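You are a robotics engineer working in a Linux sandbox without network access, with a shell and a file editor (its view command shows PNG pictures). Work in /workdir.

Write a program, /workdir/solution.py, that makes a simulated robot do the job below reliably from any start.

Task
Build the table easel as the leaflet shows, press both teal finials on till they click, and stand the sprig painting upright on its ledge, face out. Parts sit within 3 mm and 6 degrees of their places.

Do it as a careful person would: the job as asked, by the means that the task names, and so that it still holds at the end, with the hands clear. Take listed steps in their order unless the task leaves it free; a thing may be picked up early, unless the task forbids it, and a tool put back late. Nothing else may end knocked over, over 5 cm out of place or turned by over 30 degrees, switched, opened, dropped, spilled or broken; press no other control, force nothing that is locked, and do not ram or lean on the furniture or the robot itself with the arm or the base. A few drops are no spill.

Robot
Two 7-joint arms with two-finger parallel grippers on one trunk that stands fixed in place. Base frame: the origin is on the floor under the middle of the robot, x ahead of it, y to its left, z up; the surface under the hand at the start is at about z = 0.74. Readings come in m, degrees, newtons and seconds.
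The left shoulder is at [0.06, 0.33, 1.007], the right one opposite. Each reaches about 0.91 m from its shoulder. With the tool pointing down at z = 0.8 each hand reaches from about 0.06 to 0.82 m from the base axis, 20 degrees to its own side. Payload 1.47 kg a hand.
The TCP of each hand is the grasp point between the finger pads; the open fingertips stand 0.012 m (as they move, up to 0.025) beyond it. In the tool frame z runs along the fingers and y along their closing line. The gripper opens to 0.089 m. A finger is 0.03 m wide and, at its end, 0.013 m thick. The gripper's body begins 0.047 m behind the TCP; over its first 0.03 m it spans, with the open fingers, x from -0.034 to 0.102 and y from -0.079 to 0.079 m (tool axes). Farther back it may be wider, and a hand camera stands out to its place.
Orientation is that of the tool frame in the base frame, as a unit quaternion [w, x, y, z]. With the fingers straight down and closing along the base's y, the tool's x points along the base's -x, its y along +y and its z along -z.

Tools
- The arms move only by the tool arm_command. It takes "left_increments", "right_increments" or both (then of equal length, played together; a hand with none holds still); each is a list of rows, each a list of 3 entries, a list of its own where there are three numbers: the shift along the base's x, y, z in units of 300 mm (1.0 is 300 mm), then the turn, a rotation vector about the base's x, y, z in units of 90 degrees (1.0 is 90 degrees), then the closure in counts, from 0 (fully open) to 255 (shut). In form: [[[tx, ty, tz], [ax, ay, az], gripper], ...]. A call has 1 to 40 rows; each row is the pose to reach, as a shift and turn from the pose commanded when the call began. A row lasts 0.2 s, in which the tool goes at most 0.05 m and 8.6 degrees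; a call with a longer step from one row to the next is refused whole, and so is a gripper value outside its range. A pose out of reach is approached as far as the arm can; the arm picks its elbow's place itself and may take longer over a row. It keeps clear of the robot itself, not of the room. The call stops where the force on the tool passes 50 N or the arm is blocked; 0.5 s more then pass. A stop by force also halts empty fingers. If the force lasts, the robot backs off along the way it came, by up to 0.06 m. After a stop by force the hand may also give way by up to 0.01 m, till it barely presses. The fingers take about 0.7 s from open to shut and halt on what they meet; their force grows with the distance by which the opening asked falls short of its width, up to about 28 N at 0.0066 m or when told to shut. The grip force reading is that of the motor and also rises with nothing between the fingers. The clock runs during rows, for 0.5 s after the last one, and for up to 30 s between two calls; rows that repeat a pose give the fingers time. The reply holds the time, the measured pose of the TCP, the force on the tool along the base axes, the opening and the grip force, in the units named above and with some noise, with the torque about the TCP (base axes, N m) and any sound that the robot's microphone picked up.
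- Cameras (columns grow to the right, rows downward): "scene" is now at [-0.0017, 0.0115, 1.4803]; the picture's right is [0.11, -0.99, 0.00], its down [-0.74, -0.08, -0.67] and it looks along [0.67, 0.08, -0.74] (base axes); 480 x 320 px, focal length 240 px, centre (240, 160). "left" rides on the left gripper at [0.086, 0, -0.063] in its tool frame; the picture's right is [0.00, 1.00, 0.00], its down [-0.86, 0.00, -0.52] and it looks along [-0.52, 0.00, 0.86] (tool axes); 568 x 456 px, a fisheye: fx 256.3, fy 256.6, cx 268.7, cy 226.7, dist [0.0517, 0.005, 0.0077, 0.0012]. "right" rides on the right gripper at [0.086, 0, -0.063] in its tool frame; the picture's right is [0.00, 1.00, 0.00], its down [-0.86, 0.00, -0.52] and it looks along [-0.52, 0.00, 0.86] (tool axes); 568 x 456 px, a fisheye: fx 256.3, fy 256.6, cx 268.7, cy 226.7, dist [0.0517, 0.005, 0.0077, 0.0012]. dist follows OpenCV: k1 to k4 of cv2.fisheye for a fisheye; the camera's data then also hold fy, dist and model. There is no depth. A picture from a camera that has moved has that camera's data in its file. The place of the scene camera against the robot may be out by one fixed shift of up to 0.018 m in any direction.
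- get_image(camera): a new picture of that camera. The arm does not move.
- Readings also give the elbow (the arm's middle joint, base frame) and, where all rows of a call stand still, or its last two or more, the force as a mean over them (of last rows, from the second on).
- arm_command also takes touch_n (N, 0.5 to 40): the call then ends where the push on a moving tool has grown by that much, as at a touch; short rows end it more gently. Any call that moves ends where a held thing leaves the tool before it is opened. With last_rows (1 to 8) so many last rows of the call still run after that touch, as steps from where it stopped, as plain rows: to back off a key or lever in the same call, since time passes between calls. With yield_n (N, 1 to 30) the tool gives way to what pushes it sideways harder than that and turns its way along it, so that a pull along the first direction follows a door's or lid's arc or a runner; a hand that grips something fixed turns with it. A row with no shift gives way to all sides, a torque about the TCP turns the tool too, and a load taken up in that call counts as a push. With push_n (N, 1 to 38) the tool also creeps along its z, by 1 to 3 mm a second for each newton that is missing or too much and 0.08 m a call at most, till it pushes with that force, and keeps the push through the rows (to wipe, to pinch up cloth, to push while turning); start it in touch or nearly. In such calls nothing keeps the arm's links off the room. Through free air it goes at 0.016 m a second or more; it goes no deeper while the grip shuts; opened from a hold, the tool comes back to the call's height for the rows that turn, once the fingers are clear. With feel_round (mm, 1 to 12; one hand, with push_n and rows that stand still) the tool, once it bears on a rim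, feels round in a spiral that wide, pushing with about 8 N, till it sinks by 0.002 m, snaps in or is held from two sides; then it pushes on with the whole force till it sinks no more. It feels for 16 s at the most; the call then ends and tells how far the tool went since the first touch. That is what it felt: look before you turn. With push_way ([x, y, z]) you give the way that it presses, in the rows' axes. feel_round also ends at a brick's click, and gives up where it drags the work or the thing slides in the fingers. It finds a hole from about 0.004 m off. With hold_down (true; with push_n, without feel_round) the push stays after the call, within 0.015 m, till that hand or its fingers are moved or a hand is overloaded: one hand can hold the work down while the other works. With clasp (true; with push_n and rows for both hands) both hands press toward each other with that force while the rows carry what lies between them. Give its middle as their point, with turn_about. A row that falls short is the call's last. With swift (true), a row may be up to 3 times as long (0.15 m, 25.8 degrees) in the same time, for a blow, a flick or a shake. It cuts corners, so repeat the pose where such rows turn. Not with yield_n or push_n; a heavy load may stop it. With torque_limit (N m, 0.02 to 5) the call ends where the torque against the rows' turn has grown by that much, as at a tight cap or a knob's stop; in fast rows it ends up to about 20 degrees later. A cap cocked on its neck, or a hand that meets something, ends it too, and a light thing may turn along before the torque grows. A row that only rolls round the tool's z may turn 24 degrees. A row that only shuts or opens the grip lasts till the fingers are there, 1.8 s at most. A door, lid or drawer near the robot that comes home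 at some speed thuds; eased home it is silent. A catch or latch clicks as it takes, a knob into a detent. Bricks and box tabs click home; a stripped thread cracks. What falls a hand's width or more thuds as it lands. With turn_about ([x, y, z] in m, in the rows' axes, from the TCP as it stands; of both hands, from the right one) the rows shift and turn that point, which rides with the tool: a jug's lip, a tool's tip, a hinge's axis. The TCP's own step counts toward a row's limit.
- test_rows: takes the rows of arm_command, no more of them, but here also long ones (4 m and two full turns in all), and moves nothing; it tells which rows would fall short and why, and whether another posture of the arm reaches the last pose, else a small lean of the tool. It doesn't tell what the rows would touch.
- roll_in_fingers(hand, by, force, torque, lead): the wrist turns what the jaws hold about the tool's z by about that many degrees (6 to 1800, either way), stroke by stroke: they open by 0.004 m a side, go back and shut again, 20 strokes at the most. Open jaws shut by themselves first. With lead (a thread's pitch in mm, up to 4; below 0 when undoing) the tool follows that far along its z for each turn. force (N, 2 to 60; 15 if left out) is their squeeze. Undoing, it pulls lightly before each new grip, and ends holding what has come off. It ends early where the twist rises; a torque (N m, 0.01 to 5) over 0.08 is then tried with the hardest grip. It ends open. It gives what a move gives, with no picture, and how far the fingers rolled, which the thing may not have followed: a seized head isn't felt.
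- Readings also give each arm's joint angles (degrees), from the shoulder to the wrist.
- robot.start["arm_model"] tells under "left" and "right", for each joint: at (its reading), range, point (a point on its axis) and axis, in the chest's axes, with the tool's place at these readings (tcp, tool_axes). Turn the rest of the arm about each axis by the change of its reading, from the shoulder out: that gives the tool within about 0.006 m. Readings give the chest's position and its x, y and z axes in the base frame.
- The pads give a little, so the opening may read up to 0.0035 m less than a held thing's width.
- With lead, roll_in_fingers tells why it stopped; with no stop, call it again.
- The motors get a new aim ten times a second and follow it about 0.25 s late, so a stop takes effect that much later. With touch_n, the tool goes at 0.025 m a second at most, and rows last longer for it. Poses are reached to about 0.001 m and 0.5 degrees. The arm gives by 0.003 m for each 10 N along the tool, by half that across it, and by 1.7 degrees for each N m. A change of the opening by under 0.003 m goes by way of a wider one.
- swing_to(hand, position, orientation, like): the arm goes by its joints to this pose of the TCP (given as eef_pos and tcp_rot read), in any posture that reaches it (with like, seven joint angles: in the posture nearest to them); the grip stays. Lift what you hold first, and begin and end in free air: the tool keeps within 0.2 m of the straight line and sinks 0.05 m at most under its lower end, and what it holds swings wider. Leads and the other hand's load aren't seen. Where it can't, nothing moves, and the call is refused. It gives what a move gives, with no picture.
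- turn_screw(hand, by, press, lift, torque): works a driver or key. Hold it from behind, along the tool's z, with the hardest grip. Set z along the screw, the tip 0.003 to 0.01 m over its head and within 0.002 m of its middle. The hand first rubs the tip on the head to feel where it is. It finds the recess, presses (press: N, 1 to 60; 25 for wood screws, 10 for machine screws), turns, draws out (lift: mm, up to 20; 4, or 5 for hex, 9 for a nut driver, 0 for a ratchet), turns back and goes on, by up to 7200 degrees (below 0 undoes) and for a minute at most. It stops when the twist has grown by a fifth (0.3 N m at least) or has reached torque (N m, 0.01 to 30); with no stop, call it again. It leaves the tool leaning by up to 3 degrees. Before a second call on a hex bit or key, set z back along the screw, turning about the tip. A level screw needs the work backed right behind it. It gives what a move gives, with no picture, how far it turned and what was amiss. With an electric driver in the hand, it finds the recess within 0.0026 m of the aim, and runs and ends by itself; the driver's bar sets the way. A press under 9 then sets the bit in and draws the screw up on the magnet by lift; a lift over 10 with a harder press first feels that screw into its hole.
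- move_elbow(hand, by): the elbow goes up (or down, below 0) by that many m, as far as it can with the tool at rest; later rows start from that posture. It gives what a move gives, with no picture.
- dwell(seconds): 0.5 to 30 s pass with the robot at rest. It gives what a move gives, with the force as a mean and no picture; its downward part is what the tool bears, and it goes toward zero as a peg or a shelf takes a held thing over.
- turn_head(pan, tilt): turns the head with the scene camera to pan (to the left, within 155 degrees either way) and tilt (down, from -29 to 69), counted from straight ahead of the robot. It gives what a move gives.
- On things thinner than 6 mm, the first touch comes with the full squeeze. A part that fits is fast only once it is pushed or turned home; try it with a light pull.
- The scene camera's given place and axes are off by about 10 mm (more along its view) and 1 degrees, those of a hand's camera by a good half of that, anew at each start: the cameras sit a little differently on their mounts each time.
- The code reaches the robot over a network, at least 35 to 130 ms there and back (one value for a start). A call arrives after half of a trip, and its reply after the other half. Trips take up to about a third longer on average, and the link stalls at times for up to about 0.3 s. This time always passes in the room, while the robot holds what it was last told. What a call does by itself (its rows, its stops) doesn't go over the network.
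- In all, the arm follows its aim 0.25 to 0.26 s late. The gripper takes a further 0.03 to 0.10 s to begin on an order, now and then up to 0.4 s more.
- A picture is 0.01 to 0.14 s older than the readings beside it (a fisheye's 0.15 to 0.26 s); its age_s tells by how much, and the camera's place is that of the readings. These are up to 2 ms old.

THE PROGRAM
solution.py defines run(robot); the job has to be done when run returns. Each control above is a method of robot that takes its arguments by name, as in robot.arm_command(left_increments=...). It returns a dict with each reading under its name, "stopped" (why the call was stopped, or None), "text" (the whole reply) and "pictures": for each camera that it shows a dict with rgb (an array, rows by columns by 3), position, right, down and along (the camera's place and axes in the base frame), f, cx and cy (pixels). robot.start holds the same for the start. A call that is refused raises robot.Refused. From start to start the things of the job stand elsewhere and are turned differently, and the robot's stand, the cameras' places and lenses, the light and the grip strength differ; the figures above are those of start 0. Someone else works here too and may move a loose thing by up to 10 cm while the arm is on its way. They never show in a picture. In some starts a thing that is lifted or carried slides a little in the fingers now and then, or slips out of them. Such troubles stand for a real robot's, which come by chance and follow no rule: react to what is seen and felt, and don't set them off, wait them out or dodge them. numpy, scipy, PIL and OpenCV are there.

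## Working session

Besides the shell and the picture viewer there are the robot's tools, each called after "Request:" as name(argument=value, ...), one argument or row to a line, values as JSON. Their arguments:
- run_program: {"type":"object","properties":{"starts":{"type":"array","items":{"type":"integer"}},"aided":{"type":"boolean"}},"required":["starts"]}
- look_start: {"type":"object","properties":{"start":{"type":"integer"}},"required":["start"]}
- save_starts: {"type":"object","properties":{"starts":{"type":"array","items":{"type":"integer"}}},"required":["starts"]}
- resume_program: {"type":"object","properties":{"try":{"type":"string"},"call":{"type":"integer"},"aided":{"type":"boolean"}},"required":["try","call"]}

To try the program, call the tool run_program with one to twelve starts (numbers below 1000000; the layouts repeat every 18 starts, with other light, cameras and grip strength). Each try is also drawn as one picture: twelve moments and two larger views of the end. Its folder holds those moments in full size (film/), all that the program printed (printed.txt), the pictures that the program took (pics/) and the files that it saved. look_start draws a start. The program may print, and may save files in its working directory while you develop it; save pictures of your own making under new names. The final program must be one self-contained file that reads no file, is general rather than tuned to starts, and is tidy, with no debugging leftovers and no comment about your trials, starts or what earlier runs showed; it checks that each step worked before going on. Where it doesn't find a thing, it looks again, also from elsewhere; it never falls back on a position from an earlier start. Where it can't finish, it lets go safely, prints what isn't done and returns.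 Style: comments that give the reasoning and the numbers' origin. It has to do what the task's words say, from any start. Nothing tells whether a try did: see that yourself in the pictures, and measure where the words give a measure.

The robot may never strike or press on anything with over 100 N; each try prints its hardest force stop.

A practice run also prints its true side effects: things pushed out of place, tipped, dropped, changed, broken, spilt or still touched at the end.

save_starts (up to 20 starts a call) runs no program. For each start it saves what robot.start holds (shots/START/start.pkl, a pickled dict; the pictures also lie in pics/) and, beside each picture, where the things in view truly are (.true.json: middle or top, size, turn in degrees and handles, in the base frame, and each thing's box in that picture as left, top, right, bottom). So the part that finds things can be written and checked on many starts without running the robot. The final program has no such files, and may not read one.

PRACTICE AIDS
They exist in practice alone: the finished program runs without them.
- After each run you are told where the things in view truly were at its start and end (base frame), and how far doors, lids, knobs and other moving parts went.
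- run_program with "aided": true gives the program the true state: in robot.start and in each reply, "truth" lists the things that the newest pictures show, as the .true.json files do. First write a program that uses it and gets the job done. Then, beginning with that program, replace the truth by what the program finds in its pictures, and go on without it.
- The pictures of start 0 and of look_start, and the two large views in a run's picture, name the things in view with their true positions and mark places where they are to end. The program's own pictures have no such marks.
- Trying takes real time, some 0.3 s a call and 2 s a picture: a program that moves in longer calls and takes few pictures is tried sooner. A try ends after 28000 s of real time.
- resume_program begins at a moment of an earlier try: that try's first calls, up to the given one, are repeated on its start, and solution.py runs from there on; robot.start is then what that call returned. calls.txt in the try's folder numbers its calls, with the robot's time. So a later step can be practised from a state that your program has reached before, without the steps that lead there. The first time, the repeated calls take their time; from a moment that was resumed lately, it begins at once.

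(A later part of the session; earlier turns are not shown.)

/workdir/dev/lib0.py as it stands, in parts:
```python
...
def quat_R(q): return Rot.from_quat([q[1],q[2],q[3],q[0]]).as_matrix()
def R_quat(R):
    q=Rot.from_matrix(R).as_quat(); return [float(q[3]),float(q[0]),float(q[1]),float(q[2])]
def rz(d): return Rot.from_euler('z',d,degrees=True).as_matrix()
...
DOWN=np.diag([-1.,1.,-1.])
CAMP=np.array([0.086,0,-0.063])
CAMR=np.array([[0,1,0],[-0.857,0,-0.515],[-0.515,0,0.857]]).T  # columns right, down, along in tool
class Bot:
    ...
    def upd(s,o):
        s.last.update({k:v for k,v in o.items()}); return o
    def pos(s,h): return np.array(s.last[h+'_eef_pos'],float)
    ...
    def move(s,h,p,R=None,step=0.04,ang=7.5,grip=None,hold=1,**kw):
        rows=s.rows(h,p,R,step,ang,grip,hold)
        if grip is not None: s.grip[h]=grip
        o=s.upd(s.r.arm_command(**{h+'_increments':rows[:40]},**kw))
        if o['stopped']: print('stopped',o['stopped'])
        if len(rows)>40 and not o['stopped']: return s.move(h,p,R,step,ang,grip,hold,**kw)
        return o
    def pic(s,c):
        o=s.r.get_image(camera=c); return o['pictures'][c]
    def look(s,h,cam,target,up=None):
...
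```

View /workdir/runs/002_start8/pics/000_left.png

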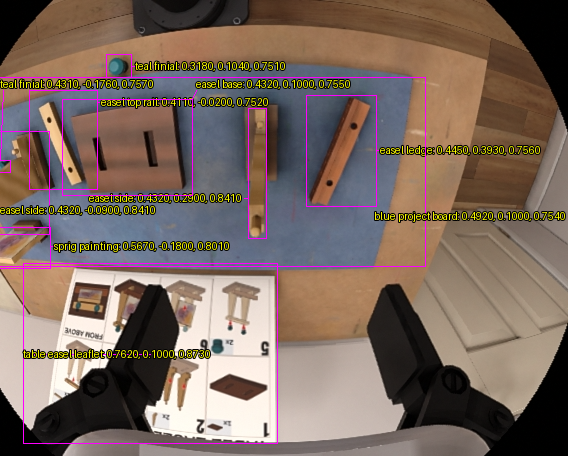

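Request:
run_program(
  starts=[8],
  aided=true,
)

```text
start 8: the program ran to its end; ended at 13 s after 13 calls; force stops 0; side effects: none; picture: runs/003_start8/film.png
truly, at the start (base frame, m): easel side middle [0.432, 0.29, 0.841], turned -90.0 degrees; easel side middle [0.432, -0.09, 0.841], turned -90.0 degrees; easel ledge middle [0.445, 0.393, 0.756], turned -17.0 degrees; easel top rail middle [0.411, -0.02, 0.752], turned -168.0 degrees; sprig painting middle [0.567, -0.18, 0.801], turned -90.0 degrees; teal finial middle [0.318, 0.104, 0.751], turned 18.0 degrees; teal finial middle [0.431, -0.176, 0.757], turned 168.0 degrees; easel base middle [0.432, 0.1, 0.755], turned -90.0 degrees; blue project board middle [0.492, 0.1, 0.754], turned -90.0 degrees; table easel leaflet middle [0.762, 0.1, 0.873], turned -90.0 degrees
truly, at the end (base frame, m): easel side middle [0.432, 0.29, 0.841], turned -90.0 degrees; easel side middle [0.432, -0.09, 0.841], turned -90.0 degrees; easel ledge middle [0.445, 0.393, 0.756], turned -17.0 degrees; easel top rail middle [0.411, -0.02, 0.752], turned -168.0 degrees; sprig painting middle [0.567, -0.18, 0.801], turned -90.0 degrees; teal finial middle [0.318, 0.104, 0.751], turned 18.0 degrees; teal finial middle [0.431, -0.176, 0.757], turned 168.0 degrees; easel base middle [0.432, 0.1, 0.755], turned -90.0 degrees; blue project board middle [0.492, 0.1, 0.754], turned -90.0 degrees; table easel leaflet middle [0.762, 0.1, 0.873], turned -90.0 degrees
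[('easel side', [0.432, 0.29, 0.841]), ('easel side', [0.432, -0.09, 0.841]), ('easel ledge', [0.445, 0.393, 0.756]), ('easel top rail', [0.411, -0.02, 0.752]), ('sprig painting', [0.567, -0.18, 0.801]), ('teal finial', [0.318, 0.104, 0.751]), ('teal finial', [0.431, -0.176, 0.757]), ('easel base', [0.432, 0.1, 0.755]), ('blue project board', [0.492, 0.1, 0.754]), ('table easel leaflet', [0.762, 0.1, 0.873])]
dict_keys(['stopped', 'text', 'clock', 'left_eef_pos', 'left_tcp_rot', 'left_ft_force', 'left_wrist_torque', 'left_width', 'left_grasp_force', 'left_joint angles', 'left_elbow', 'right_eef_pos', 'right_tcp_rot', 'right_ft_force', 'right_wrist_torque', 'right_width', 'right_grasp_force', 'right_joint angles', 'right_elbow', "right joints allow a turn about the tool's z of", 'chest position', 'chest axes', 'head pan, tilt', 'truth', 'pictures'])
clock: 2.4
left_eef_pos: [0.4442, 0.3012, 1.0241]
left_tcp_rot: [0.0, 0.0, 1.0, 0.0]
left_ft_force: [0.0, -0.2, 0.3]
left_wrist_torque: [-0.01, -0.01, 0.01]
left_width: 0.0887
left_grasp_force: 0.0
left_joint angles: [53.8, -25.3, -41.6, 125.3, -17.1, 74.9, -160.4]
left_elbow: [0.0365, 0.422, 1.2917]
right_eef_pos: [0.3495, -0.3993, 1.1017]
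right_tcp_rot: [0.001, 0.0, 1.0, 0.001]
right_ft_force: [-0.3, -0.5, 0.2]
right_wrist_torque: [0.02, 0.02, 0.0]
right_width: 0.0887
right_grasp_force: 0.0
right_joint angles: [39.6, -44.9, -32.6, 124.3, -22.4, 95.2, -166.9]
right_elbow: [-0.0561, -0.468, 1.2433]
right joints allow a turn about the tool's z of: [360.0, -70.0]
chest position: [0.0002, -0.0002, 1.0072]
chest axes: [[1.0, -0.0001, 0.0], [0.0001, 1.0, -0.0001], [0.0, 0.0001, 1.0]]
head pan, tilt: [3.1, 56.2]
look [0.676 0.23  0.988] got [0.678  0.2292 0.9879] [51.4, 15.2, -43.6, 111.1, 9.7, 28.5, -175.9]
look [0.676 0.14  0.988] got [0.6749 0.1424 0.9886] [57.0, 19.0, -41.8, 106.3, 5.2, 30.6, -163.7]
look [0.676 0.06  0.988] got [0.6765 0.0595 0.9877] [60.7, 26.4, -40.4, 96.6, 5.9, 35.5, -156.6]
look [ 0.676 -0.03   0.988] got [ 0.6751 -0.0307  0.9897] [61.2, 35.4, -36.6, 81.9, 5.5, 42.9, -148.7]
```

```bash
cd /workdir; ls runs/003_start8 runs/003_start8/pics runs/003_start8/film; cat runs/003_start8/calls.txt | cut -c1-200; cat runs/003_start8/pics/*left.json | head -c 3000
```

```text
runs/003_start8:
calls.txt
film
film.png
pics
printed.txt
solution.py

runs/003_start8/film:
00_0s.png
01_0s.png
02_6s.png
03_6s.png
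04_6s.png
05_13s.png
06_13s.png
07_13s.png
08_13s.png
09_13s.png
10_13s.png
11_13s.png

runs/003_start8/pics:
000_left.json
000_left.png
000_right.json
000_right.png
000_scene.json
000_scene.png
005_left.json
005_left.png
007_left.json
007_left.png
009_left.json
009_left.png
011_left.json
011_left.png
014_left.json
014_left.png
015_scene.json
015_scene.png
1 2.4 s arm_command
2 3.5 s arm_command
3 5.9 s arm_command
4 5.9 s get_image
5 7.5 s arm_command
6 7.5 s get_image
7 9.1 s arm_command
8 9.1 s get_image
9 10.7 s arm_command
10 10.7 s get_image
11 13.1 s arm_command
12 13.1 s get_image
13 13.2 s get_image
{"position": [0.3567, 0.3006, 1.0866], "right": [0.0009, 1.0, 0.0004], "down": [0.8557, -0.001, 0.5175], "along": [0.5175, -0.0001, -0.8557], "f": 256.3, "cx": 268.7, "cy": 226.7, "fy": 256.6, "dist": [0.0517, 0.005, 0.0077, 0.0012], "model": "fisheye", "age_s": 0.231}{"position": [0.5708, 0.2283, 0.9992], "right": [0.0014, 1.0, 0.0027], "down": [0.4852, -0.003, 0.8744], "along": [0.8744, 0.0, -0.4852], "f": 256.3, "cx": 268.7, "cy": 226.7, "fy": 256.6, "dist": [0.0517, 0.005, 0.0077, 0.0012], "model": "fisheye", "age_s": 0.243}{"position": [0.5676, 0.1411, 0.9995], "right": [0.0004, 1.0, -0.0012], "down": [0.48, 0.0008, 0.8772], "along": [0.8772, -0.0009, -0.48], "f": 256.3, "cx": 268.7, "cy": 226.7, "fy": 256.6, "dist": [0.0517, 0.005, 0.0077, 0.0012], "model": "fisheye", "age_s": 0.238}{"position": [0.569, 0.0586, 0.999], "right": [0.0023, 1.0, 0.0009], "down": [0.483, -0.0019, 0.8756], "along": [0.8756, -0.0016, -0.483], "f": 256.3, "cx": 268.7, "cy": 226.7, "fy": 256.6, "dist": [0.0517, 0.005, 0.0077, 0.0012], "model": "fisheye", "age_s": 0.223}{"position": [0.5678, -0.0313, 1.0009], "right": [0.0027, 1.0, 0.0003], "down": [0.4834, -0.0015, 0.8755], "along": [0.8755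, -0.0022, -0.4834], "f": 256.3, "cx": 268.7, "cy": 226.7, "fy": 256.6, "dist": [0.0517, 0.005, 0.0077, 0.0012], "model": "fisheye", "age_s": 0.228}{"position": [0.3539, 0.0976, 1.1612], "right": [0.0019, 1.0, 0.0042], "down": [0.8574, -0.0039, 0.5146], "along": [0.5146, 0.0026, -0.8574], "f": 256.3, "cx": 268.7, "cy": 226.7, "fy": 256.6, "dist": [0.0517, 0.005, 0.0077, 0.0012], "model": "fisheye", "age_s": 0.221}
```

View /workdir/runs/003_start8/film.png

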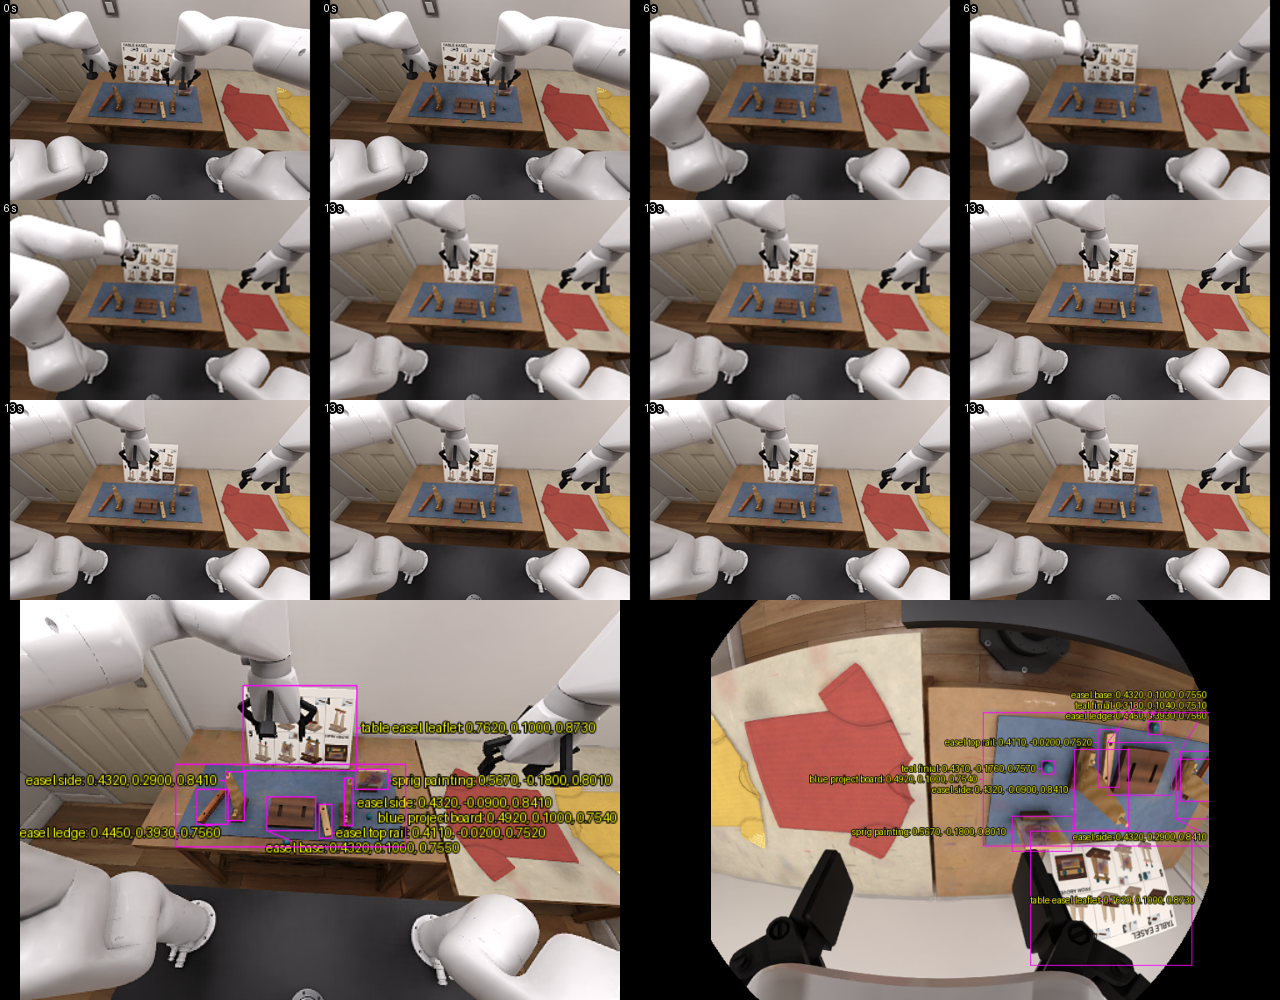

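```bash
cd /workdir; python3 -c "
from PIL import Image
ims=[Image.open(f'runs/003_start8/pics/{i:03d}_left.png').rotate(180).resize((852,684),Image.LANCZOS) for i in (5,7,9,11)]
M=Image.new('RGB',(852*2,684*2))
for i in range(4): M.paste(ims[i],((i%2)*852,(i//2)*684))
M.save('pics/a.png')
"
```

```text
(no output)
```

View /workdir/pics/a.png

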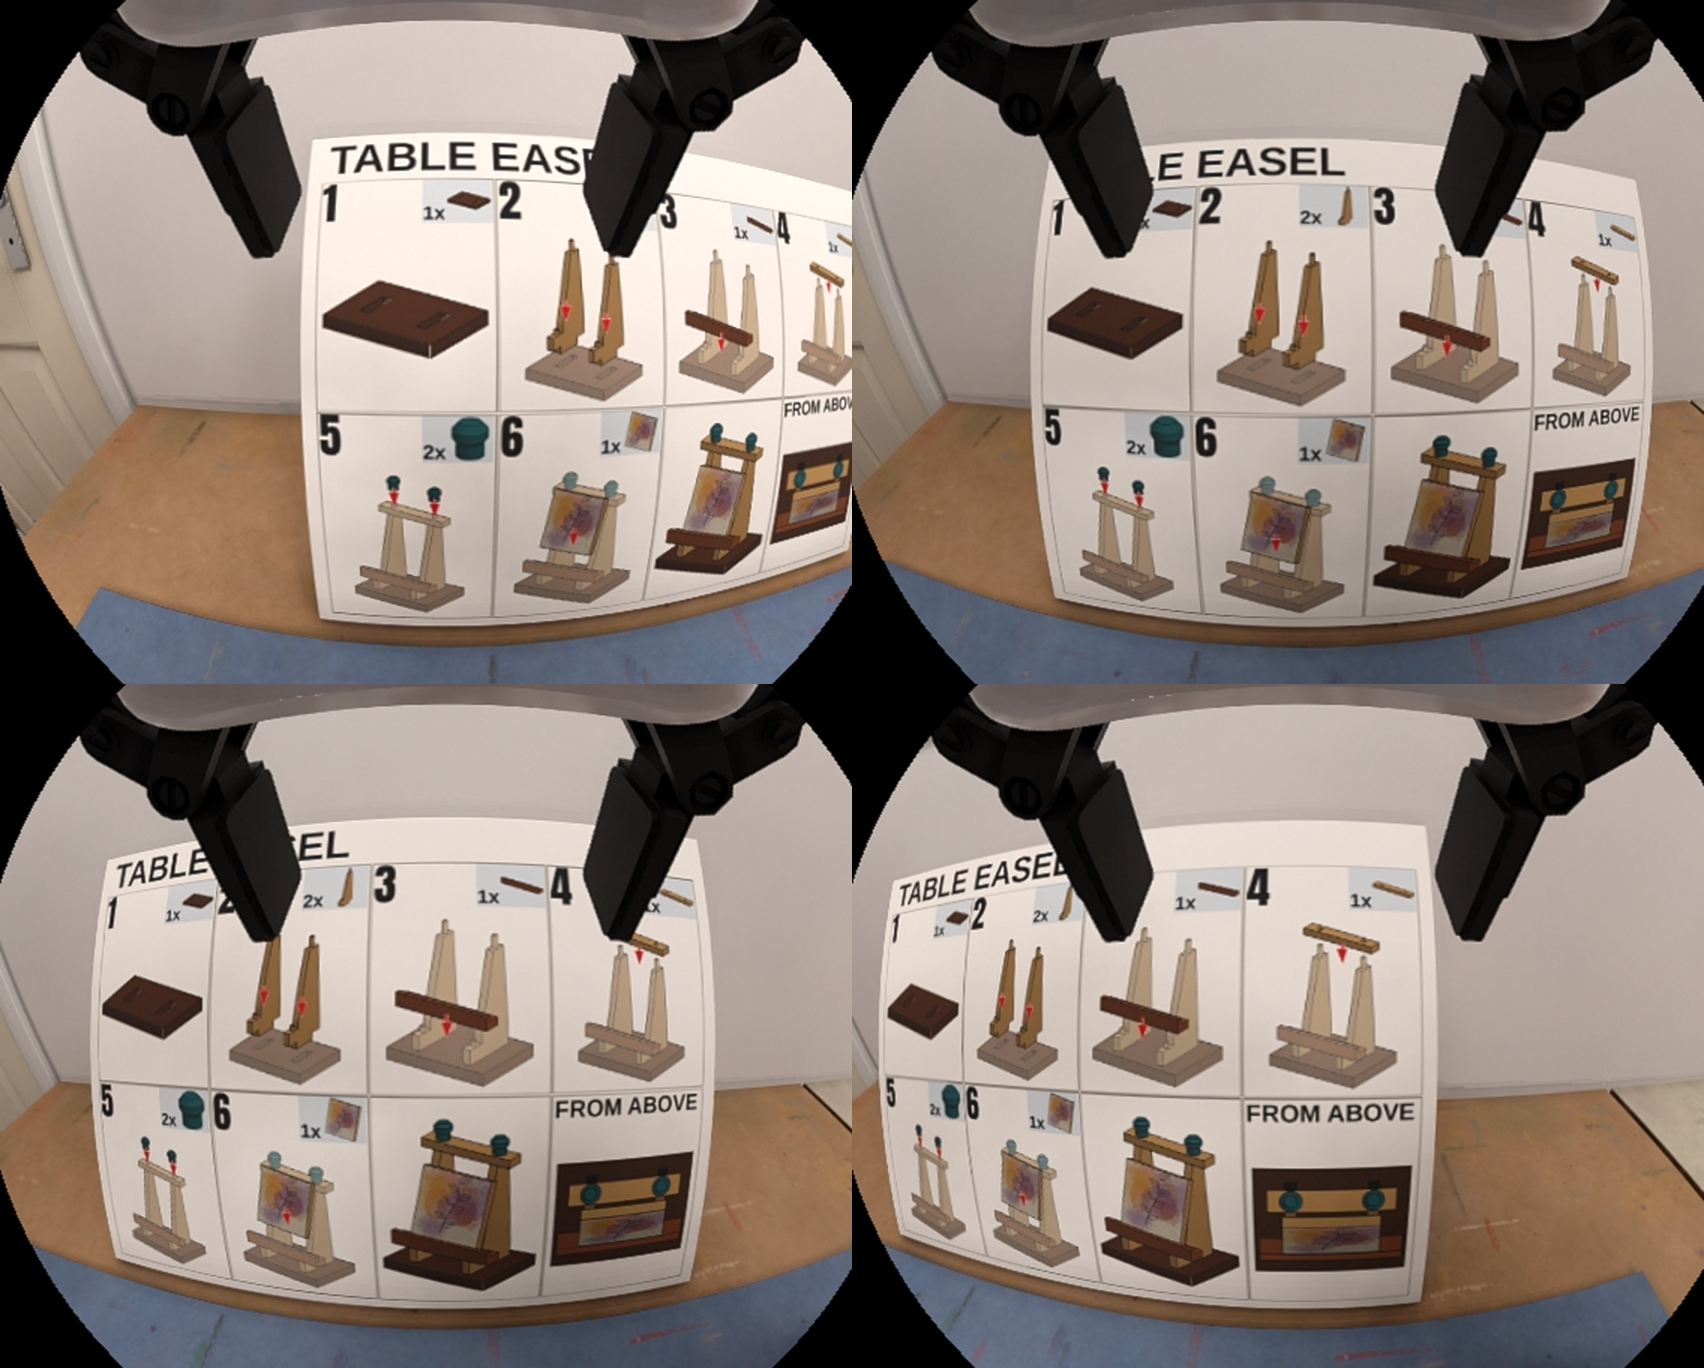

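```bash
cd /workdir; cat dev/lib0.py > solution.py; cat >> solution.py <<'EOF'
def run(robot):
    b=Bot(robot)
    def L(h,cam,tg,up=None):
        b.look(h,cam,tg,up); b.move(h,b.pos(h),hold=2); b.pic(h)
    b.move('right',[0.35,-0.5,1.1],DOWN)
    b.move('left',[0.44,0.3,1.1],DOWN)
    # ledge from above
    L('left',[0.40,0.42,0.90],[0.445,0.40,0.76])
    L('left',[0.40,0.42,1.1],[0.445,0.40,0.76])
    # base from above
    L('left',[0.36,0.1,1.1],[0.43,0.1,0.76])
    L('left',[0.37,0.1,0.90],[0.43,0.1,0.76])
    L('left',[0.36,0.1,1.1],[0.43,0.1,0.76])
    # right side part from the +y
    L('left',[0.43,0.1,1.08],[0.43,-0.09,0.84],[1,0,0])
    L('left',[0.43,0.08,0.92],[0.43,-0.09,0.86],[1,0,0])
    L('left',[0.43,0.05,0.85],[0.43,-0.09,0.79],[1,0,0])
    L('left',[0.43,0.1,1.08],[0.43,-0.09,0.84],[1,0,0])
    b.move('left',[0.44,0.4,1.1],DOWN)
    # painting
    b.move('right',[0.45,-0.25,1.1],DOWN)
    L('right',[0.42,-0.22,0.92],[0.567,-0.18,0.80])
    L('right',[0.39,-0.2,0.86],[0.431,-0.176,0.757])
    L('right',[0.42,-0.3,1.05],[0.567,-0.18,0.80])
    L('right',[0.567,-0.38,0.9],[0.567,-0.18,0.80],[-1,0,0])
    L('right',[0.43,-0.27,0.9],[0.43,-0.09,0.84],[-1,0,0])
    b.move('right',[0.45,-0.3,1.1],DOWN)
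EOF
```

```text
(no output)
```

Request:
run_program(
  starts=[8],
  aided=true,
)

```text
start 8: the program ran to its end; ended at 54 s after 47 calls; force stops 0; side effects: none; picture: runs/004_start8/film.png
truly, at the start (base frame, m): easel side middle [0.432, 0.29, 0.841], turned -90.0 degrees; easel side middle [0.432, -0.09, 0.841], turned -90.0 degrees; easel ledge middle [0.445, 0.393, 0.756], turned -17.0 degrees; easel top rail middle [0.411, -0.02, 0.752], turned -168.0 degrees; sprig painting middle [0.567, -0.18, 0.801], turned -90.0 degrees; teal finial middle [0.318, 0.104, 0.751], turned 18.0 degrees; teal finial middle [0.431, -0.176, 0.757], turned 168.0 degrees; easel base middle [0.432, 0.1, 0.755], turned -90.0 degrees; blue project board middle [0.492, 0.1, 0.754], turned -90.0 degrees; table easel leaflet middle [0.762, 0.1, 0.873], turned -90.0 degrees
truly, at the end (base frame, m): easel side middle [0.432, 0.29, 0.841], turned -90.0 degrees; easel side middle [0.432, -0.09, 0.841], turned -90.0 degrees; easel ledge middle [0.445, 0.393, 0.756], turned -17.0 degrees; easel top rail middle [0.411, -0.02, 0.752], turned -168.0 degrees; sprig painting middle [0.567, -0.18, 0.801], turned -90.0 degrees; teal finial middle [0.318, 0.104, 0.751], turned 18.0 degrees; teal finial middle [0.431, -0.176, 0.757], turned 168.0 degrees
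look [0.469 0.407 0.82 ] got [0.4701 0.406  0.8188] [99.5, -41.4, -105.2, 122.5, -37.5, 67.1, -166.6]
look [0.454 0.414 1.008] got [0.4555 0.4149 1.0087] [99.2, -40.5, -86.8, 98.9, -30.6, 106.8, -162.5]
look [0.42  0.1   1.012] got [0.4199 0.0995 1.0112] [134.7, -30.0, -91.0, 102.1, -15.9, 92.1, -131.2]
look [0.447 0.1   0.826] got [0.4438 0.1008 0.8263] [142.0, -34.6, -108.2, 123.9, -34.6, 56.8, -125.3]
look [0.42  0.1   1.012] got [0.421  0.1004 1.0136] [133.9, -29.1, -91.0, 102.2, -15.0, 91.6, -132.0]
look [0.43  0.007 1.029] got [0.4306 0.0109 1.0262] [169.3, -96.2, -44.1, 102.1, -86.0, 129.6, -175.3]
look [ 0.43  -0.026  0.926] got [0.4295 0.0077 1.0166] [167.6, -99.2, -44.4, 105.7, -87.0, 126.9, -175.3]
look [ 0.43  -0.057  0.849] got [0.4292 0.0052 1.0104] [168.4, -101.9, -43.2, 107.1, -89.1, 127.6, -175.3]
look [0.43  0.007 1.029] got [0.4291 0.0053 1.0103] [168.4, -101.9, -43.2, 107.0, -89.1, 127.6, -175.3]
look [ 0.521 -0.2    0.891] got [ 0.5192 -0.1978  0.8893] [96.8, -20.9, -84.2, 140.6, -34.9, 24.1, -148.8]
look [ 0.464 -0.179  0.786] got [ 0.4649 -0.1803  0.7873] [129.3, -36.7, -113.3, 129.4, -29.7, 46.3, -149.3]
look [ 0.502 -0.262  0.993] got [ 0.5029 -0.2632  0.9924] [95.0, -46.1, -76.3, 117.3, -27.2, 72.5, -162.1]
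look [ 0.567 -0.274  0.893] got [ 0.5331 -0.2672  0.9443] [122.5, -115.3, -50.3, 114.3, -83.1, 115.0, -175.4]
look [ 0.43  -0.164  0.908] got [ 0.5298 -0.2644  0.9444] [122.4, -115.6, -50.4, 114.8, -82.7, 114.8, -175.3]
```

```bash
cd /workdir; ls runs/004_start8/pics/*.png; cat > dev/mont.py <<'EOF'
import sys
from PIL import Image, ImageDraw
# usage: mont.py out cols scale rot files...
out,cols,sc,rot=sys.argv[1],int(sys.argv[2]),float(sys.argv[3]),int(sys.argv[4])
ims=[]
for f in sys.argv[5:]:
    crop=None
    if ':' in f: f,c=f.split(':'); crop=tuple(map(int,c.split(',')))
    im=Image.open(f).convert('RGB')
    if crop: im=im.crop(crop)
    if rot: im=im.rotate(rot)
    im=im.resize((int(im.width*sc),int(im.height*sc)),Image.LANCZOS)
    ImageDraw.Draw(im).text((3,3),f.split('/')[-1],fill=(255,255,0))
    ims.append(im)
w=max(i.width for i in ims);h=max(i.height for i in ims)
M=Image.new('RGB',(w*cols,h*((len(ims)+cols-1)//cols)))
for i,im in enumerate(ims): M.paste(im,((i%cols)*w,(i//cols)*h))
M.save(out)
EOF
cd runs/004_start8/pics; F=($(ls *_left.png | grep -v 000)); G=($(ls *_right.png | grep -v 000)); python3 /workdir/dev/mont.py /workdir/pics/a.png 3 1 180 ${F[0]} ${F[3]} ${F[5]} ${G[0]} ${G[1]} ${G[3]}
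```

```text
runs/004_start8/pics/000_left.png
runs/004_start8/pics/000_right.png
runs/004_start8/pics/000_scene.png
runs/004_start8/pics/006_left.png
runs/004_start8/pics/009_left.png
runs/004_start8/pics/013_left.png
runs/004_start8/pics/016_left.png
runs/004_start8/pics/020_left.png
runs/004_start8/pics/024_left.png
runs/004_start8/pics/027_left.png
runs/004_start8/pics/030_left.png
runs/004_start8/pics/034_left.png
runs/004_start8/pics/040_right.png
runs/004_start8/pics/044_right.png
runs/004_start8/pics/047_right.png
runs/004_start8/pics/051_right.png
runs/004_start8/pics/054_right.png
```

View /workdir/pics/a.png

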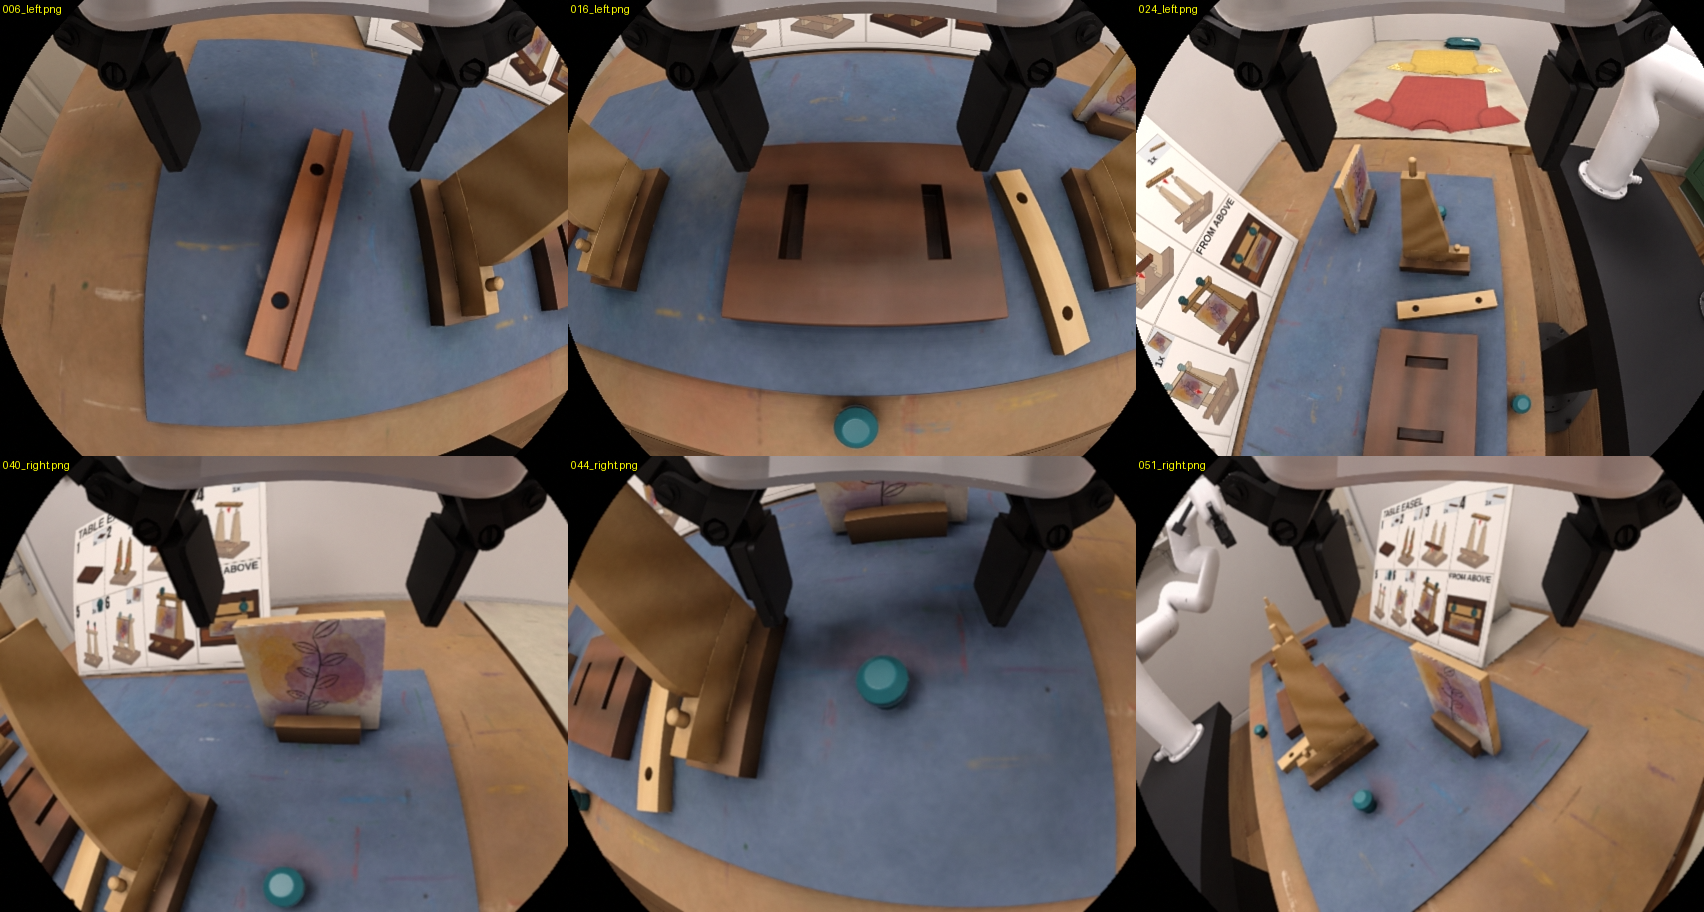

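```bash
cd /workdir; cat > dev/kin.py <<'EOF'
class Chain:
    def __init__(s,model,chest):
        s.at=np.radians(model['at']); rg=np.radians(model['range']); s.lo,s.hi=rg[:,0],rg[:,1]
        s.pt=np.array(model['point'])+chest; s.ax=np.array(model['axis']); s.ax/=np.linalg.norm(s.ax,axis=1)[:,None]
        s.tcp=np.array(model['tcp'])+chest; s.R0=Rot.from_matrix(np.array(model['tool_axes']).T).as_matrix()
        s.K=[np.array([[0,-a[2],a[1]],[a[2],0,-a[0]],[-a[1],a[0],0]]) for a in s.ax]; s.K2=[k@k for k in s.K]
    def fk(s,q):
        R=np.eye(3); t=np.zeros(3); P=np.empty((7,3)); A=np.empty((7,3)); d=q-s.at
        for i in range(7):
            P[i]=R@s.pt[i]+t; A[i]=R@s.ax[i]
            R=R@(np.eye(3)+np.sin(d[i])*s.K[i]+(1-np.cos(d[i]))*s.K2[i]); t=P[i]-R@s.pt[i]
        return R@s.tcp+t,R@s.R0,P,A
    def ik(s,p,R,q0,pref=None,it=60,margin=0.05):
        q=np.array(q0,float); W=np.array([1,1,1,.3,.3,.3])
        for k in range(it):
            p1,R1,P,A=s.fk(q)
            e=np.r_[p-p1,Rot.from_matrix(R@R1.T).as_rotvec()]*W
            J=np.vstack([np.cross(A,p1-P).T,A.T])*W[:,None]
            Ji=J.T@np.linalg.inv(J@J.T+1e-4*np.eye(6))
            dq=Ji@e
            if pref is not None and k<it-15: dq+=(np.eye(7)-Ji@J)@(0.3*(pref-q)*np.array([1,1,1,1,1,1,0.]))
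            elif np.linalg.norm(e)<2e-4: break
            m=np.abs(dq).max()
            if m>0.4: dq*=0.4/m
            q=np.clip(q+dq,s.lo+margin,s.hi-margin)
        return q,np.linalg.norm(e)
EOF
cat > dev/t1.py <<'EOF'
exec(open('dev/lib0.py').read()); exec(open('dev/kin.py').read())
np.set_printoptions(precision=3,suppress=True,linewidth=150)
d=pickle.load(open('shots/8/start.pkl','rb'))
for h in ('left','right'):
    c=Chain(d['arm_model'][h],np.array(d['chest position']))
    p,R,P,A=c.fk(np.zeros(7)); print(h,p,R,P,A,sep='\n')
    for i in range(18):
        e=pickle.load(open(f'shots/{i}/start.pkl','rb'))
        p,R,P,A=c.fk(np.radians(e[h+'_joint angles']))
        print(i,e[h+'_joint angles'],(p-e[h+'_eef_pos'])*1000,Rot.from_matrix(R@quat_R(e[h+'_tcp_rot']).T).as_rotvec(degrees=True))
EOF
python3 dev/t1.py
```

```text
left
[-0.041  0.33   1.889]
[[-1. -0. -0.]
 [ 0. -1. -0.]
 [-0. -0.  1.]]
[[ 0.06   0.33   1.007]
 [ 0.06   0.33   1.007]
 [ 0.06   0.33   1.3  ]
 [ 0.113  0.33   1.3  ]
 [ 0.035  0.33   1.643]
 [ 0.035  0.33   1.643]
 [-0.041  0.33   1.74 ]]
[[ 0.  0. -1.]
 [-0.  1.  0.]
 [-0. -0. -1.]
 [ 0.  1.  0.]
 [ 0. -0. -1.]
 [ 0.  1.  0.]
 [ 0.  0. -1.]]
0 [-77.8, -29.5, 55.8, 117.0, 24.4, 81.4, 150.3] [ 0.531 -1.218  0.032] [-0.033  0.021 -0.065]
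1 [71.4, -34.0, -52.5, 123.5, -26.8, 80.0, -150.8] [ 0.13  -0.281  0.189] [ 0.026 -0.017 -0.109]
2 [79.5, -53.9, -42.2, 126.1, -33.2, 97.9, -133.7] [0.296 0.056 0.234] [0.026 0.044 0.027]
3 [50.2, -9.9, -21.1, 115.2, -3.7, 74.1, -149.6] [ 0.234 -0.437  0.312] [ 0.018  0.007 -0.001]
4 [36.9, -11.1, 2.3, 114.1, 0.5, 76.9, -141.0] [-0.136 -0.497  0.215] [ 0.02   0.065 -0.043]
5 [-52.2, -15.3, 8.3, 113.4, 2.2, 81.7, 135.5] [-0.01   0.021  0.568] [ 0.048 -0.037  0.008]
6 [62.4, -31.7, -24.4, 122.0, -12.5, 87.4, -138.1] [-0.097 -0.154  0.349] [-0.05   0.012  0.037]
7 [-19.9, -18.8, -36.4, 124.3, -11.6, 71.4, 128.9] [ 0.384 -0.371  0.245] [-0.028 -0.023 -0.034]
8 [53.8, -25.3, -41.6, 125.3, -17.1, 74.9, -160.4] [-0.208 -0.322 -0.254] [ 0.029  0.054 -0.044]
9 [37.9, -21.8, -16.1, 125.4, -6.1, 75.7, -155.6] [0.18  0.052 0.21 ] [ 0.001 -0.006 -0.007]
10 [39.5, -15.0, -13.9, 115.6, -3.6, 79.0, -153.2] [ 0.192 -0.328 -0.053] [-0.028  0.006  0.059]
11 [-59.0, -23.5, 45.6, 123.0, 17.2, 74.6, 159.4] [ 0.288 -0.792  0.355] [-0.005 -0.014 -0.023]
12 [-89.8, 39.4, 111.4, 120.8, -37.1, 78.6, -144.4] [ 0.754 -0.26   0.536] [-0.005 -0.075 -0.056]
13 [-79.5, -16.0, 59.9, 105.3, 13.9, 83.0, 157.8] [ 0.424 -0.505  0.66 ] [ 0.038 -0.089  0.097]
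14 [-28.0, 7.5, -13.9, 97.6, 1.9, 75.2, 137.7] [ 0.736 -1.124 -0.168] [-0.076  0.025 -0.025]
15 [-83.8, -20.4, 61.1, 117.3, 18.6, 73.7, 150.4] [ 0.465 -0.392  0.429] [-0.034 -0.061  0.081]
16 [39.7, -15.1, -14.3, 118.6, -3.8, 76.1, -153.2] [0.176 0.019 0.349] [0.007 0.01  0.013]
17 [70.0, -38.5, -46.7, 128.3, -27.3, 81.4, -145.2] [ 0.391 -0.107  0.186] [ 0.039 -0.001  0.089]
right
[-0.041 -0.33   1.89 ]
[[-1.  0.  0.]
 [-0. -1. -0.]
 [ 0. -0.  1.]]
[[ 0.06  -0.33   1.007]
 [ 0.06  -0.33   1.007]
 [ 0.06  -0.33   1.3  ]
 [ 0.113 -0.33   1.3  ]
 [ 0.035 -0.33   1.643]
 [ 0.035 -0.33   1.643]
 [-0.041 -0.33   1.74 ]]
[[ 0.  0.  1.]
 [-0.  1.  0.]
 [ 0.  0.  1.]
 [-0.  1. -0.]
 [ 0.  0.  1.]
 [-0.  1. -0.]
 [ 0. -0.  1.]]
0 [-49.4, -16.0, 16.2, 118.1, 4.5, 77.4, 145.2] [ 0.034  0.191 -0.021] [0.022 0.071 0.013]
1 [83.5, -18.9, -52.7, 124.8, -16.1, 67.7, -141.4] [ 0.203 -0.168  0.205] [ 0.068  0.002 -0.136]
2 [29.7, -5.4, -0.4, 118.8, 0.0, 66.6, -150.7] [0.007 0.202 0.289] [ 0.027  0.02  -0.001]
3 [-56.0, -15.0, 7.3, 111.2, 1.9, 83.7, 130.8] [0.566 0.173 0.146] [0.013 0.011 0.043]
4 [74.0, -41.2, -41.6, 123.8, -26.0, 89.4, -139.5] [ 0.376 -0.415  0.507] [-0.009 -0.097  0.011]
5 [-36.3, -15.1, -6.4, 123.1, -1.8, 72.0, 138.0] [-0.27   0.046 -0.147] [0.019 0.098 0.076]
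6 [45.2, -8.5, -15.8, 111.7, -2.4, 76.5, -149.9] [ 0.076 -0.382  0.292] [-0.032 -0.008  0.024]
7 [19.1, 11.2, 17.6, 87.9, -3.5, 81.4, -143.1] [ 0.175  0.066 -0.405] [0.051 0.039 0.121]
8 [45.2, -14.9, -7.1, 117.3, -1.9, 77.5, -141.2] [ 0.166 -0.464  0.164] [-0.034 -0.018 -0.054]
9 [-12.7, 8.3, -29.9, 97.3, 4.3, 75.6, 136.6] [ 0.045  0.18  -0.439] [ 0.073  0.031 -0.017]
10 [-38.2, 7.6, -3.4, 100.8, 0.5, 71.6, 138.2] [ 0.133 -0.055 -0.147] [ 0.009 -0.021  0.07 ]
11 [45.7, -14.9, -7.5, 115.3, -2.0, 79.5, -141.2] [ 0.338 -0.2   -0.197] [-0.049 -0.014  0.013]
12 [45.4, -16.1, -7.8, 115.6, -2.2, 80.4, -141.8] [ 0.062 -0.172  0.064] [-0.036  0.02   0.069]
13 [29.0, 2.8, 6.3, 109.0, -0.3, 68.2, -144.6] [-0.01  -0.155  0.328] [ 0.028  0.004 -0.113]
14 [-41.7, -15.0, -2.8, 111.8, -0.7, 83.2, 135.7] [-0.411 -0.142  0.204] [ 0.033 -0.003 -0.023]
15 [35.9, -9.6, 3.7, 106.0, 0.6, 83.5, -140.4] [ 0.473 -0.562  0.595] [ 0.03  -0.074 -0.12 ]
16 [-12.5, 8.3, -29.8, 97.7, 4.3, 75.1, 136.8] [0.168 0.007 0.391] [ 0.012 -0.04   0.052]
17 [31.0, 1.7, 3.7, 107.5, -0.1, 70.8, -145.2] [ 0.219 -0.367  0.131] [ 0.009  0.007 -0.071]
```

```bash
cd /workdir; cat >> dev/lib0.py <<'EOF'
def look_pose(cam,target,right):
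    cam=np.array(cam,float); a=np.array(target)-cam; a/=np.linalg.norm(a)
    r=np.array(right,float); r=r-a*(a@r); r/=np.linalg.norm(r); d=np.cross(a,r)
    R=Rot.from_matrix(np.array([r,d,a]).T@CAMR.T).as_matrix()
    return cam-R@CAMP,R
def best_q(c,h,p,R):
    sg=-1 if h=='left' else 1
    az=np.arctan2(p[1]-c.pt[0][1],p[0]-c.pt[0][0])
    pref=np.array([sg*az,0.1,0,1.8,0,1.3,0])
    best=None
    for q7 in (0,2,-2):
        q0=pref.copy(); q0[6]=q7
        q,e=c.ik(p,R,q0,pref)
        cost=e*1000+np.sum((q-pref)[:6]**2)+0.1*q[6]**2
        if best is None or cost<best[0]: best=(cost,q,e)
    return best[1],best[2]
def swing(b,h,p,R):
    c=Chain(b.r.start['arm_model'][h],np.array(b.r.start['chest position']))
    q,e=best_q(c,h,np.array(p,float),R)
    try:
        o=b.upd(b.r.swing_to(hand=h,position=[float(x) for x in p],orientation=R_quat(R),like=np.degrees(q).tolist()))
        print('swing',np.round(p,3),np.round(np.degrees(q)),round(e,4),'->',o[h+'_joint angles'],o[h+'_eef_pos'],o['stopped'],o['clock'])
    except b.r.Refused as ex: print('refused',ex)
EOF
cat dev/lib0.py dev/kin.py > solution.py; cat >> solution.py <<'EOF'
def run(robot):
    b=Bot(robot)
    def L(h,cam,tg,up,sw=False):
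        p,R=look_pose(cam,tg,up)
        if sw: swing(b,h,p,R)
        else: b.move(h,p,R)
        b.move(h,p,R,hold=3); b.pic(h); print(np.round(p,4),b.pos(h),b.last[h+'_joint angles'])
    b.move('right',[0.35,-0.5,1.1],DOWN)
    b.move('left',[0.44,0.3,1.12],DOWN)
    L('left',[0.43,0.1,1.1],[0.43,-0.09,0.84],[1,0,0],True)
    L('left',[0.43,0.1,0.93],[0.43,-0.09,0.86],[1,0,0])
    L('left',[0.43,0.06,0.93],[0.43,-0.09,0.92],[1,0,0])
    L('left',[0.43,0.06,0.84],[0.43,-0.09,0.79],[1,0,0])
    L('left',[0.43,0.1,1.1],[0.43,-0.09,0.84],[1,0,0])
    # look at the right hand
    swing(b,'right',[0.42,-0.22,1.05],rz(180)@DOWN)
    L('left',[0.44,0.0,1.13],[0.44,-0.22,1.10],[1,0,0])
    b.move('right',[0.42,-0.22,1.05],rz(180)@DOWN,grip=255,hold=5); b.pic('left'); b.pic('right')
    b.move('right',[0.42,-0.22,1.05],rz(90)@DOWN,hold=3); b.pic('left')
    b.move('right',[0.42,-0.22,1.05],rz(90)@DOWN,grip=170,hold=5); b.pic('left'); b.pic('right');print(b.last['right_width'])
    b.move('right',[0.42,-0.22,1.05],rz(90)@DOWN,grip=0,hold=5); b.pic('left'); b.pic('right')
    b.move('right',[0.42,-0.22,1.05],rz(180)@DOWN,hold=3)
    b.move('right',[0.42,-0.22,1.05],rz(270)@DOWN,grip=170,hold=3); b.pic('left')
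    for g in (0,30,60,90,120,150,180,210,240,255):
        b.move('right',[0.42,-0.22,1.05],rz(270)@DOWN,grip=g,hold=3); print(g,b.last['right_width'],b.last['right_grasp_force'],b.pos('right'))
    print(b.last['text'])
EOF
```

```text
(no output)
```

Request:
run_program(
  starts=[8],
)

```text
start 8: the program ran to its end; ended at 62 s after 45 calls; force stops 0; side effects: none; picture: runs/005_start8/film.png
truly, at the start (base frame, m): easel side middle [0.432, 0.29, 0.841], turned -90.0 degrees; easel side middle [0.432, -0.09, 0.841], turned -90.0 degrees; easel ledge middle [0.445, 0.393, 0.756], turned -17.0 degrees; easel top rail middle [0.411, -0.02, 0.752], turned -168.0 degrees; sprig painting middle [0.567, -0.18, 0.801], turned -90.0 degrees; teal finial middle [0.318, 0.104, 0.751], turned 18.0 degrees; teal finial middle [0.431, -0.176, 0.757], turned 168.0 degrees; easel base middle [0.432, 0.1, 0.755], turned -90.0 degrees; blue project board middle [0.492, 0.1, 0.754], turned -90.0 degrees; table easel leaflet middle [0.762, 0.1, 0.873], turned -90.0 degrees
truly, at the end (base frame, m): easel side middle [0.432, 0.29, 0.841], turned -90.0 degrees; easel side middle [0.432, -0.09, 0.841], turned -90.0 degrees; easel ledge middle [0.445, 0.393, 0.756], turned -17.0 degrees; easel top rail middle [0.411, -0.02, 0.752], turned -168.0 degrees; sprig painting middle [0.567, -0.18, 0.801], turned -90.0 degrees; teal finial middle [0.318, 0.104, 0.751], turned 18.0 degrees; teal finial middle [0.431, -0.176, 0.757], turned 168.0 degrees; easel base middle [0.432, 0.1, 0.755], turned -90.0 degrees; blue project board middle [0.492, 0.1, 0.754], turned -90.0 degrees
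swing [0.43  0.009 1.045] [ 40.  -1.  -1. 106.   4.  72. 128.] 0.0 -> [41.3, -0.5, -2.2, 105.4, 4.2, 72.2, 127.9] [0.4299, 0.009, 1.0453] None 10.8
[0.43   0.0087 1.045 ] [0.4301 0.0081 1.0444] [41.3, -0.9, -2.1, 106.2, 4.3, 71.1, 127.9]
[ 0.43   -0.0065  0.9347] [ 0.4297 -0.007   0.9341] [40.5, -1.8, -7.5, 133.0, 54.9, 39.7, 81.8]
[ 0.43   -0.0408  0.9646] [ 0.4287 -0.0412  0.964 ] [40.2, -1.1, -8.3, 132.5, 78.2, 45.3, 63.9]
[ 0.43   -0.0463  0.8481] [ 0.43   -0.0459  0.8474] [43.0, 12.8, -4.7, 129.7, 75.4, 32.7, 64.1]
[0.43   0.0087 1.045 ] [0.4302 0.008  1.0437] [46.0, -0.6, -6.7, 105.8, 3.9, 71.6, 128.2]
swing [ 0.42 -0.22  1.05] [ 17. -20.  -0. 123.   0.  77.  17.] 0.0001 -> [16.9, -19.8, 0.1, 123.2, 0.1, 76.8, 17.2] [0.42, -0.2196, 1.0495] None 28.5
[ 0.44   -0.103   1.1576] [ 0.4397 -0.1019  1.1572] [45.7, -4.4, -8.5, 108.1, 50.7, 52.4, 103.5]
0.0298
0 0.0884 0.1 [ 0.4192 -0.2204  1.05  ]
30 0.0784 0.1 [ 0.4202 -0.2202  1.05  ]
60 0.0675 0.1 [ 0.4207 -0.2193  1.0496]
90 0.0576 0.2 [ 0.4191 -0.2204  1.0497]
120 0.0465 0.0 [ 0.4202 -0.2201  1.0507]
150 0.0362 0.0 [ 0.4205 -0.22    1.0495]
180 0.0264 0.1 [ 0.4195 -0.2199  1.0497]
210 0.016 0.0 [ 0.4205 -0.2198  1.0511]
240 0.0055 0.1 [ 0.4198 -0.2203  1.0494]
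255 0.0 21.7 [ 0.4196 -0.2204  1.0504]
clock: 62.1
left_eef_pos: [0.4397, -0.1019, 1.1572]
left_tcp_rot: [0.306, 0.637, 0.638, -0.306]
left_ft_force: [-0.5, -0.2, 1.1]
left_mean force: [0.04, -0.21, -0.14]
left_wrist_torque: [0.0, 0.0, 0.03]
left_width: 0.0887
left_grasp_force: 0.0
left_joint angles: [45.7, -4.4, -8.5, 108.0, 50.7, 52.4, 103.5]
left_elbow: [0.0866, 0.3136, 1.3032]
right_eef_pos: [0.4196, -0.2204, 1.0504]
right_tcp_rot: [0.001, 0.709, 0.705, 0.002]
right_ft_force: [-0.4, 0.2, 0.5]
right_mean force: [0.33, -0.2, -0.17]
right_wrist_torque: [0.01, -0.03, -0.01]
right_width: 0.0
right_grasp_force: 21.7
right_joint angles: [27.9, -20.5, -9.2, 123.5, -3.3, 76.6, -69.7]
right_elbow: [0.0152, -0.3615, 1.2999]
right joints allow a turn about the tool's z of: [260.0, -110.0]
chest position: [0.0002, -0.0002, 1.0072]
chest axes: [[1.0, 0.0, 0.0], [0.0, 1.0, 0.0], [0.0, 0.0, 1.0]]
head pan, tilt: [3.1, 56.2]
```

```bash
cd /workdir/runs/005_start8/pics; F=($(ls *_left.png | grep -v 000)); G=($(ls *_right.png | grep -v 000)); echo ${F[@]} ${G[@]}; python3 /workdir/dev/mont.py /workdir/pics/a.png 3 1 180 ${F[1]} ${F[2]} ${F[3]} ${F[5]} ${F[6]} ${F[8]} ${F[9]} ${F[10]} ${G[1]}
```

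```text
006_left.png 009_left.png 013_left.png 016_left.png 020_left.png 025_left.png 028_left.png 031_left.png 034_left.png 037_left.png 042_left.png 029_right.png 035_right.png 038_right.png
```

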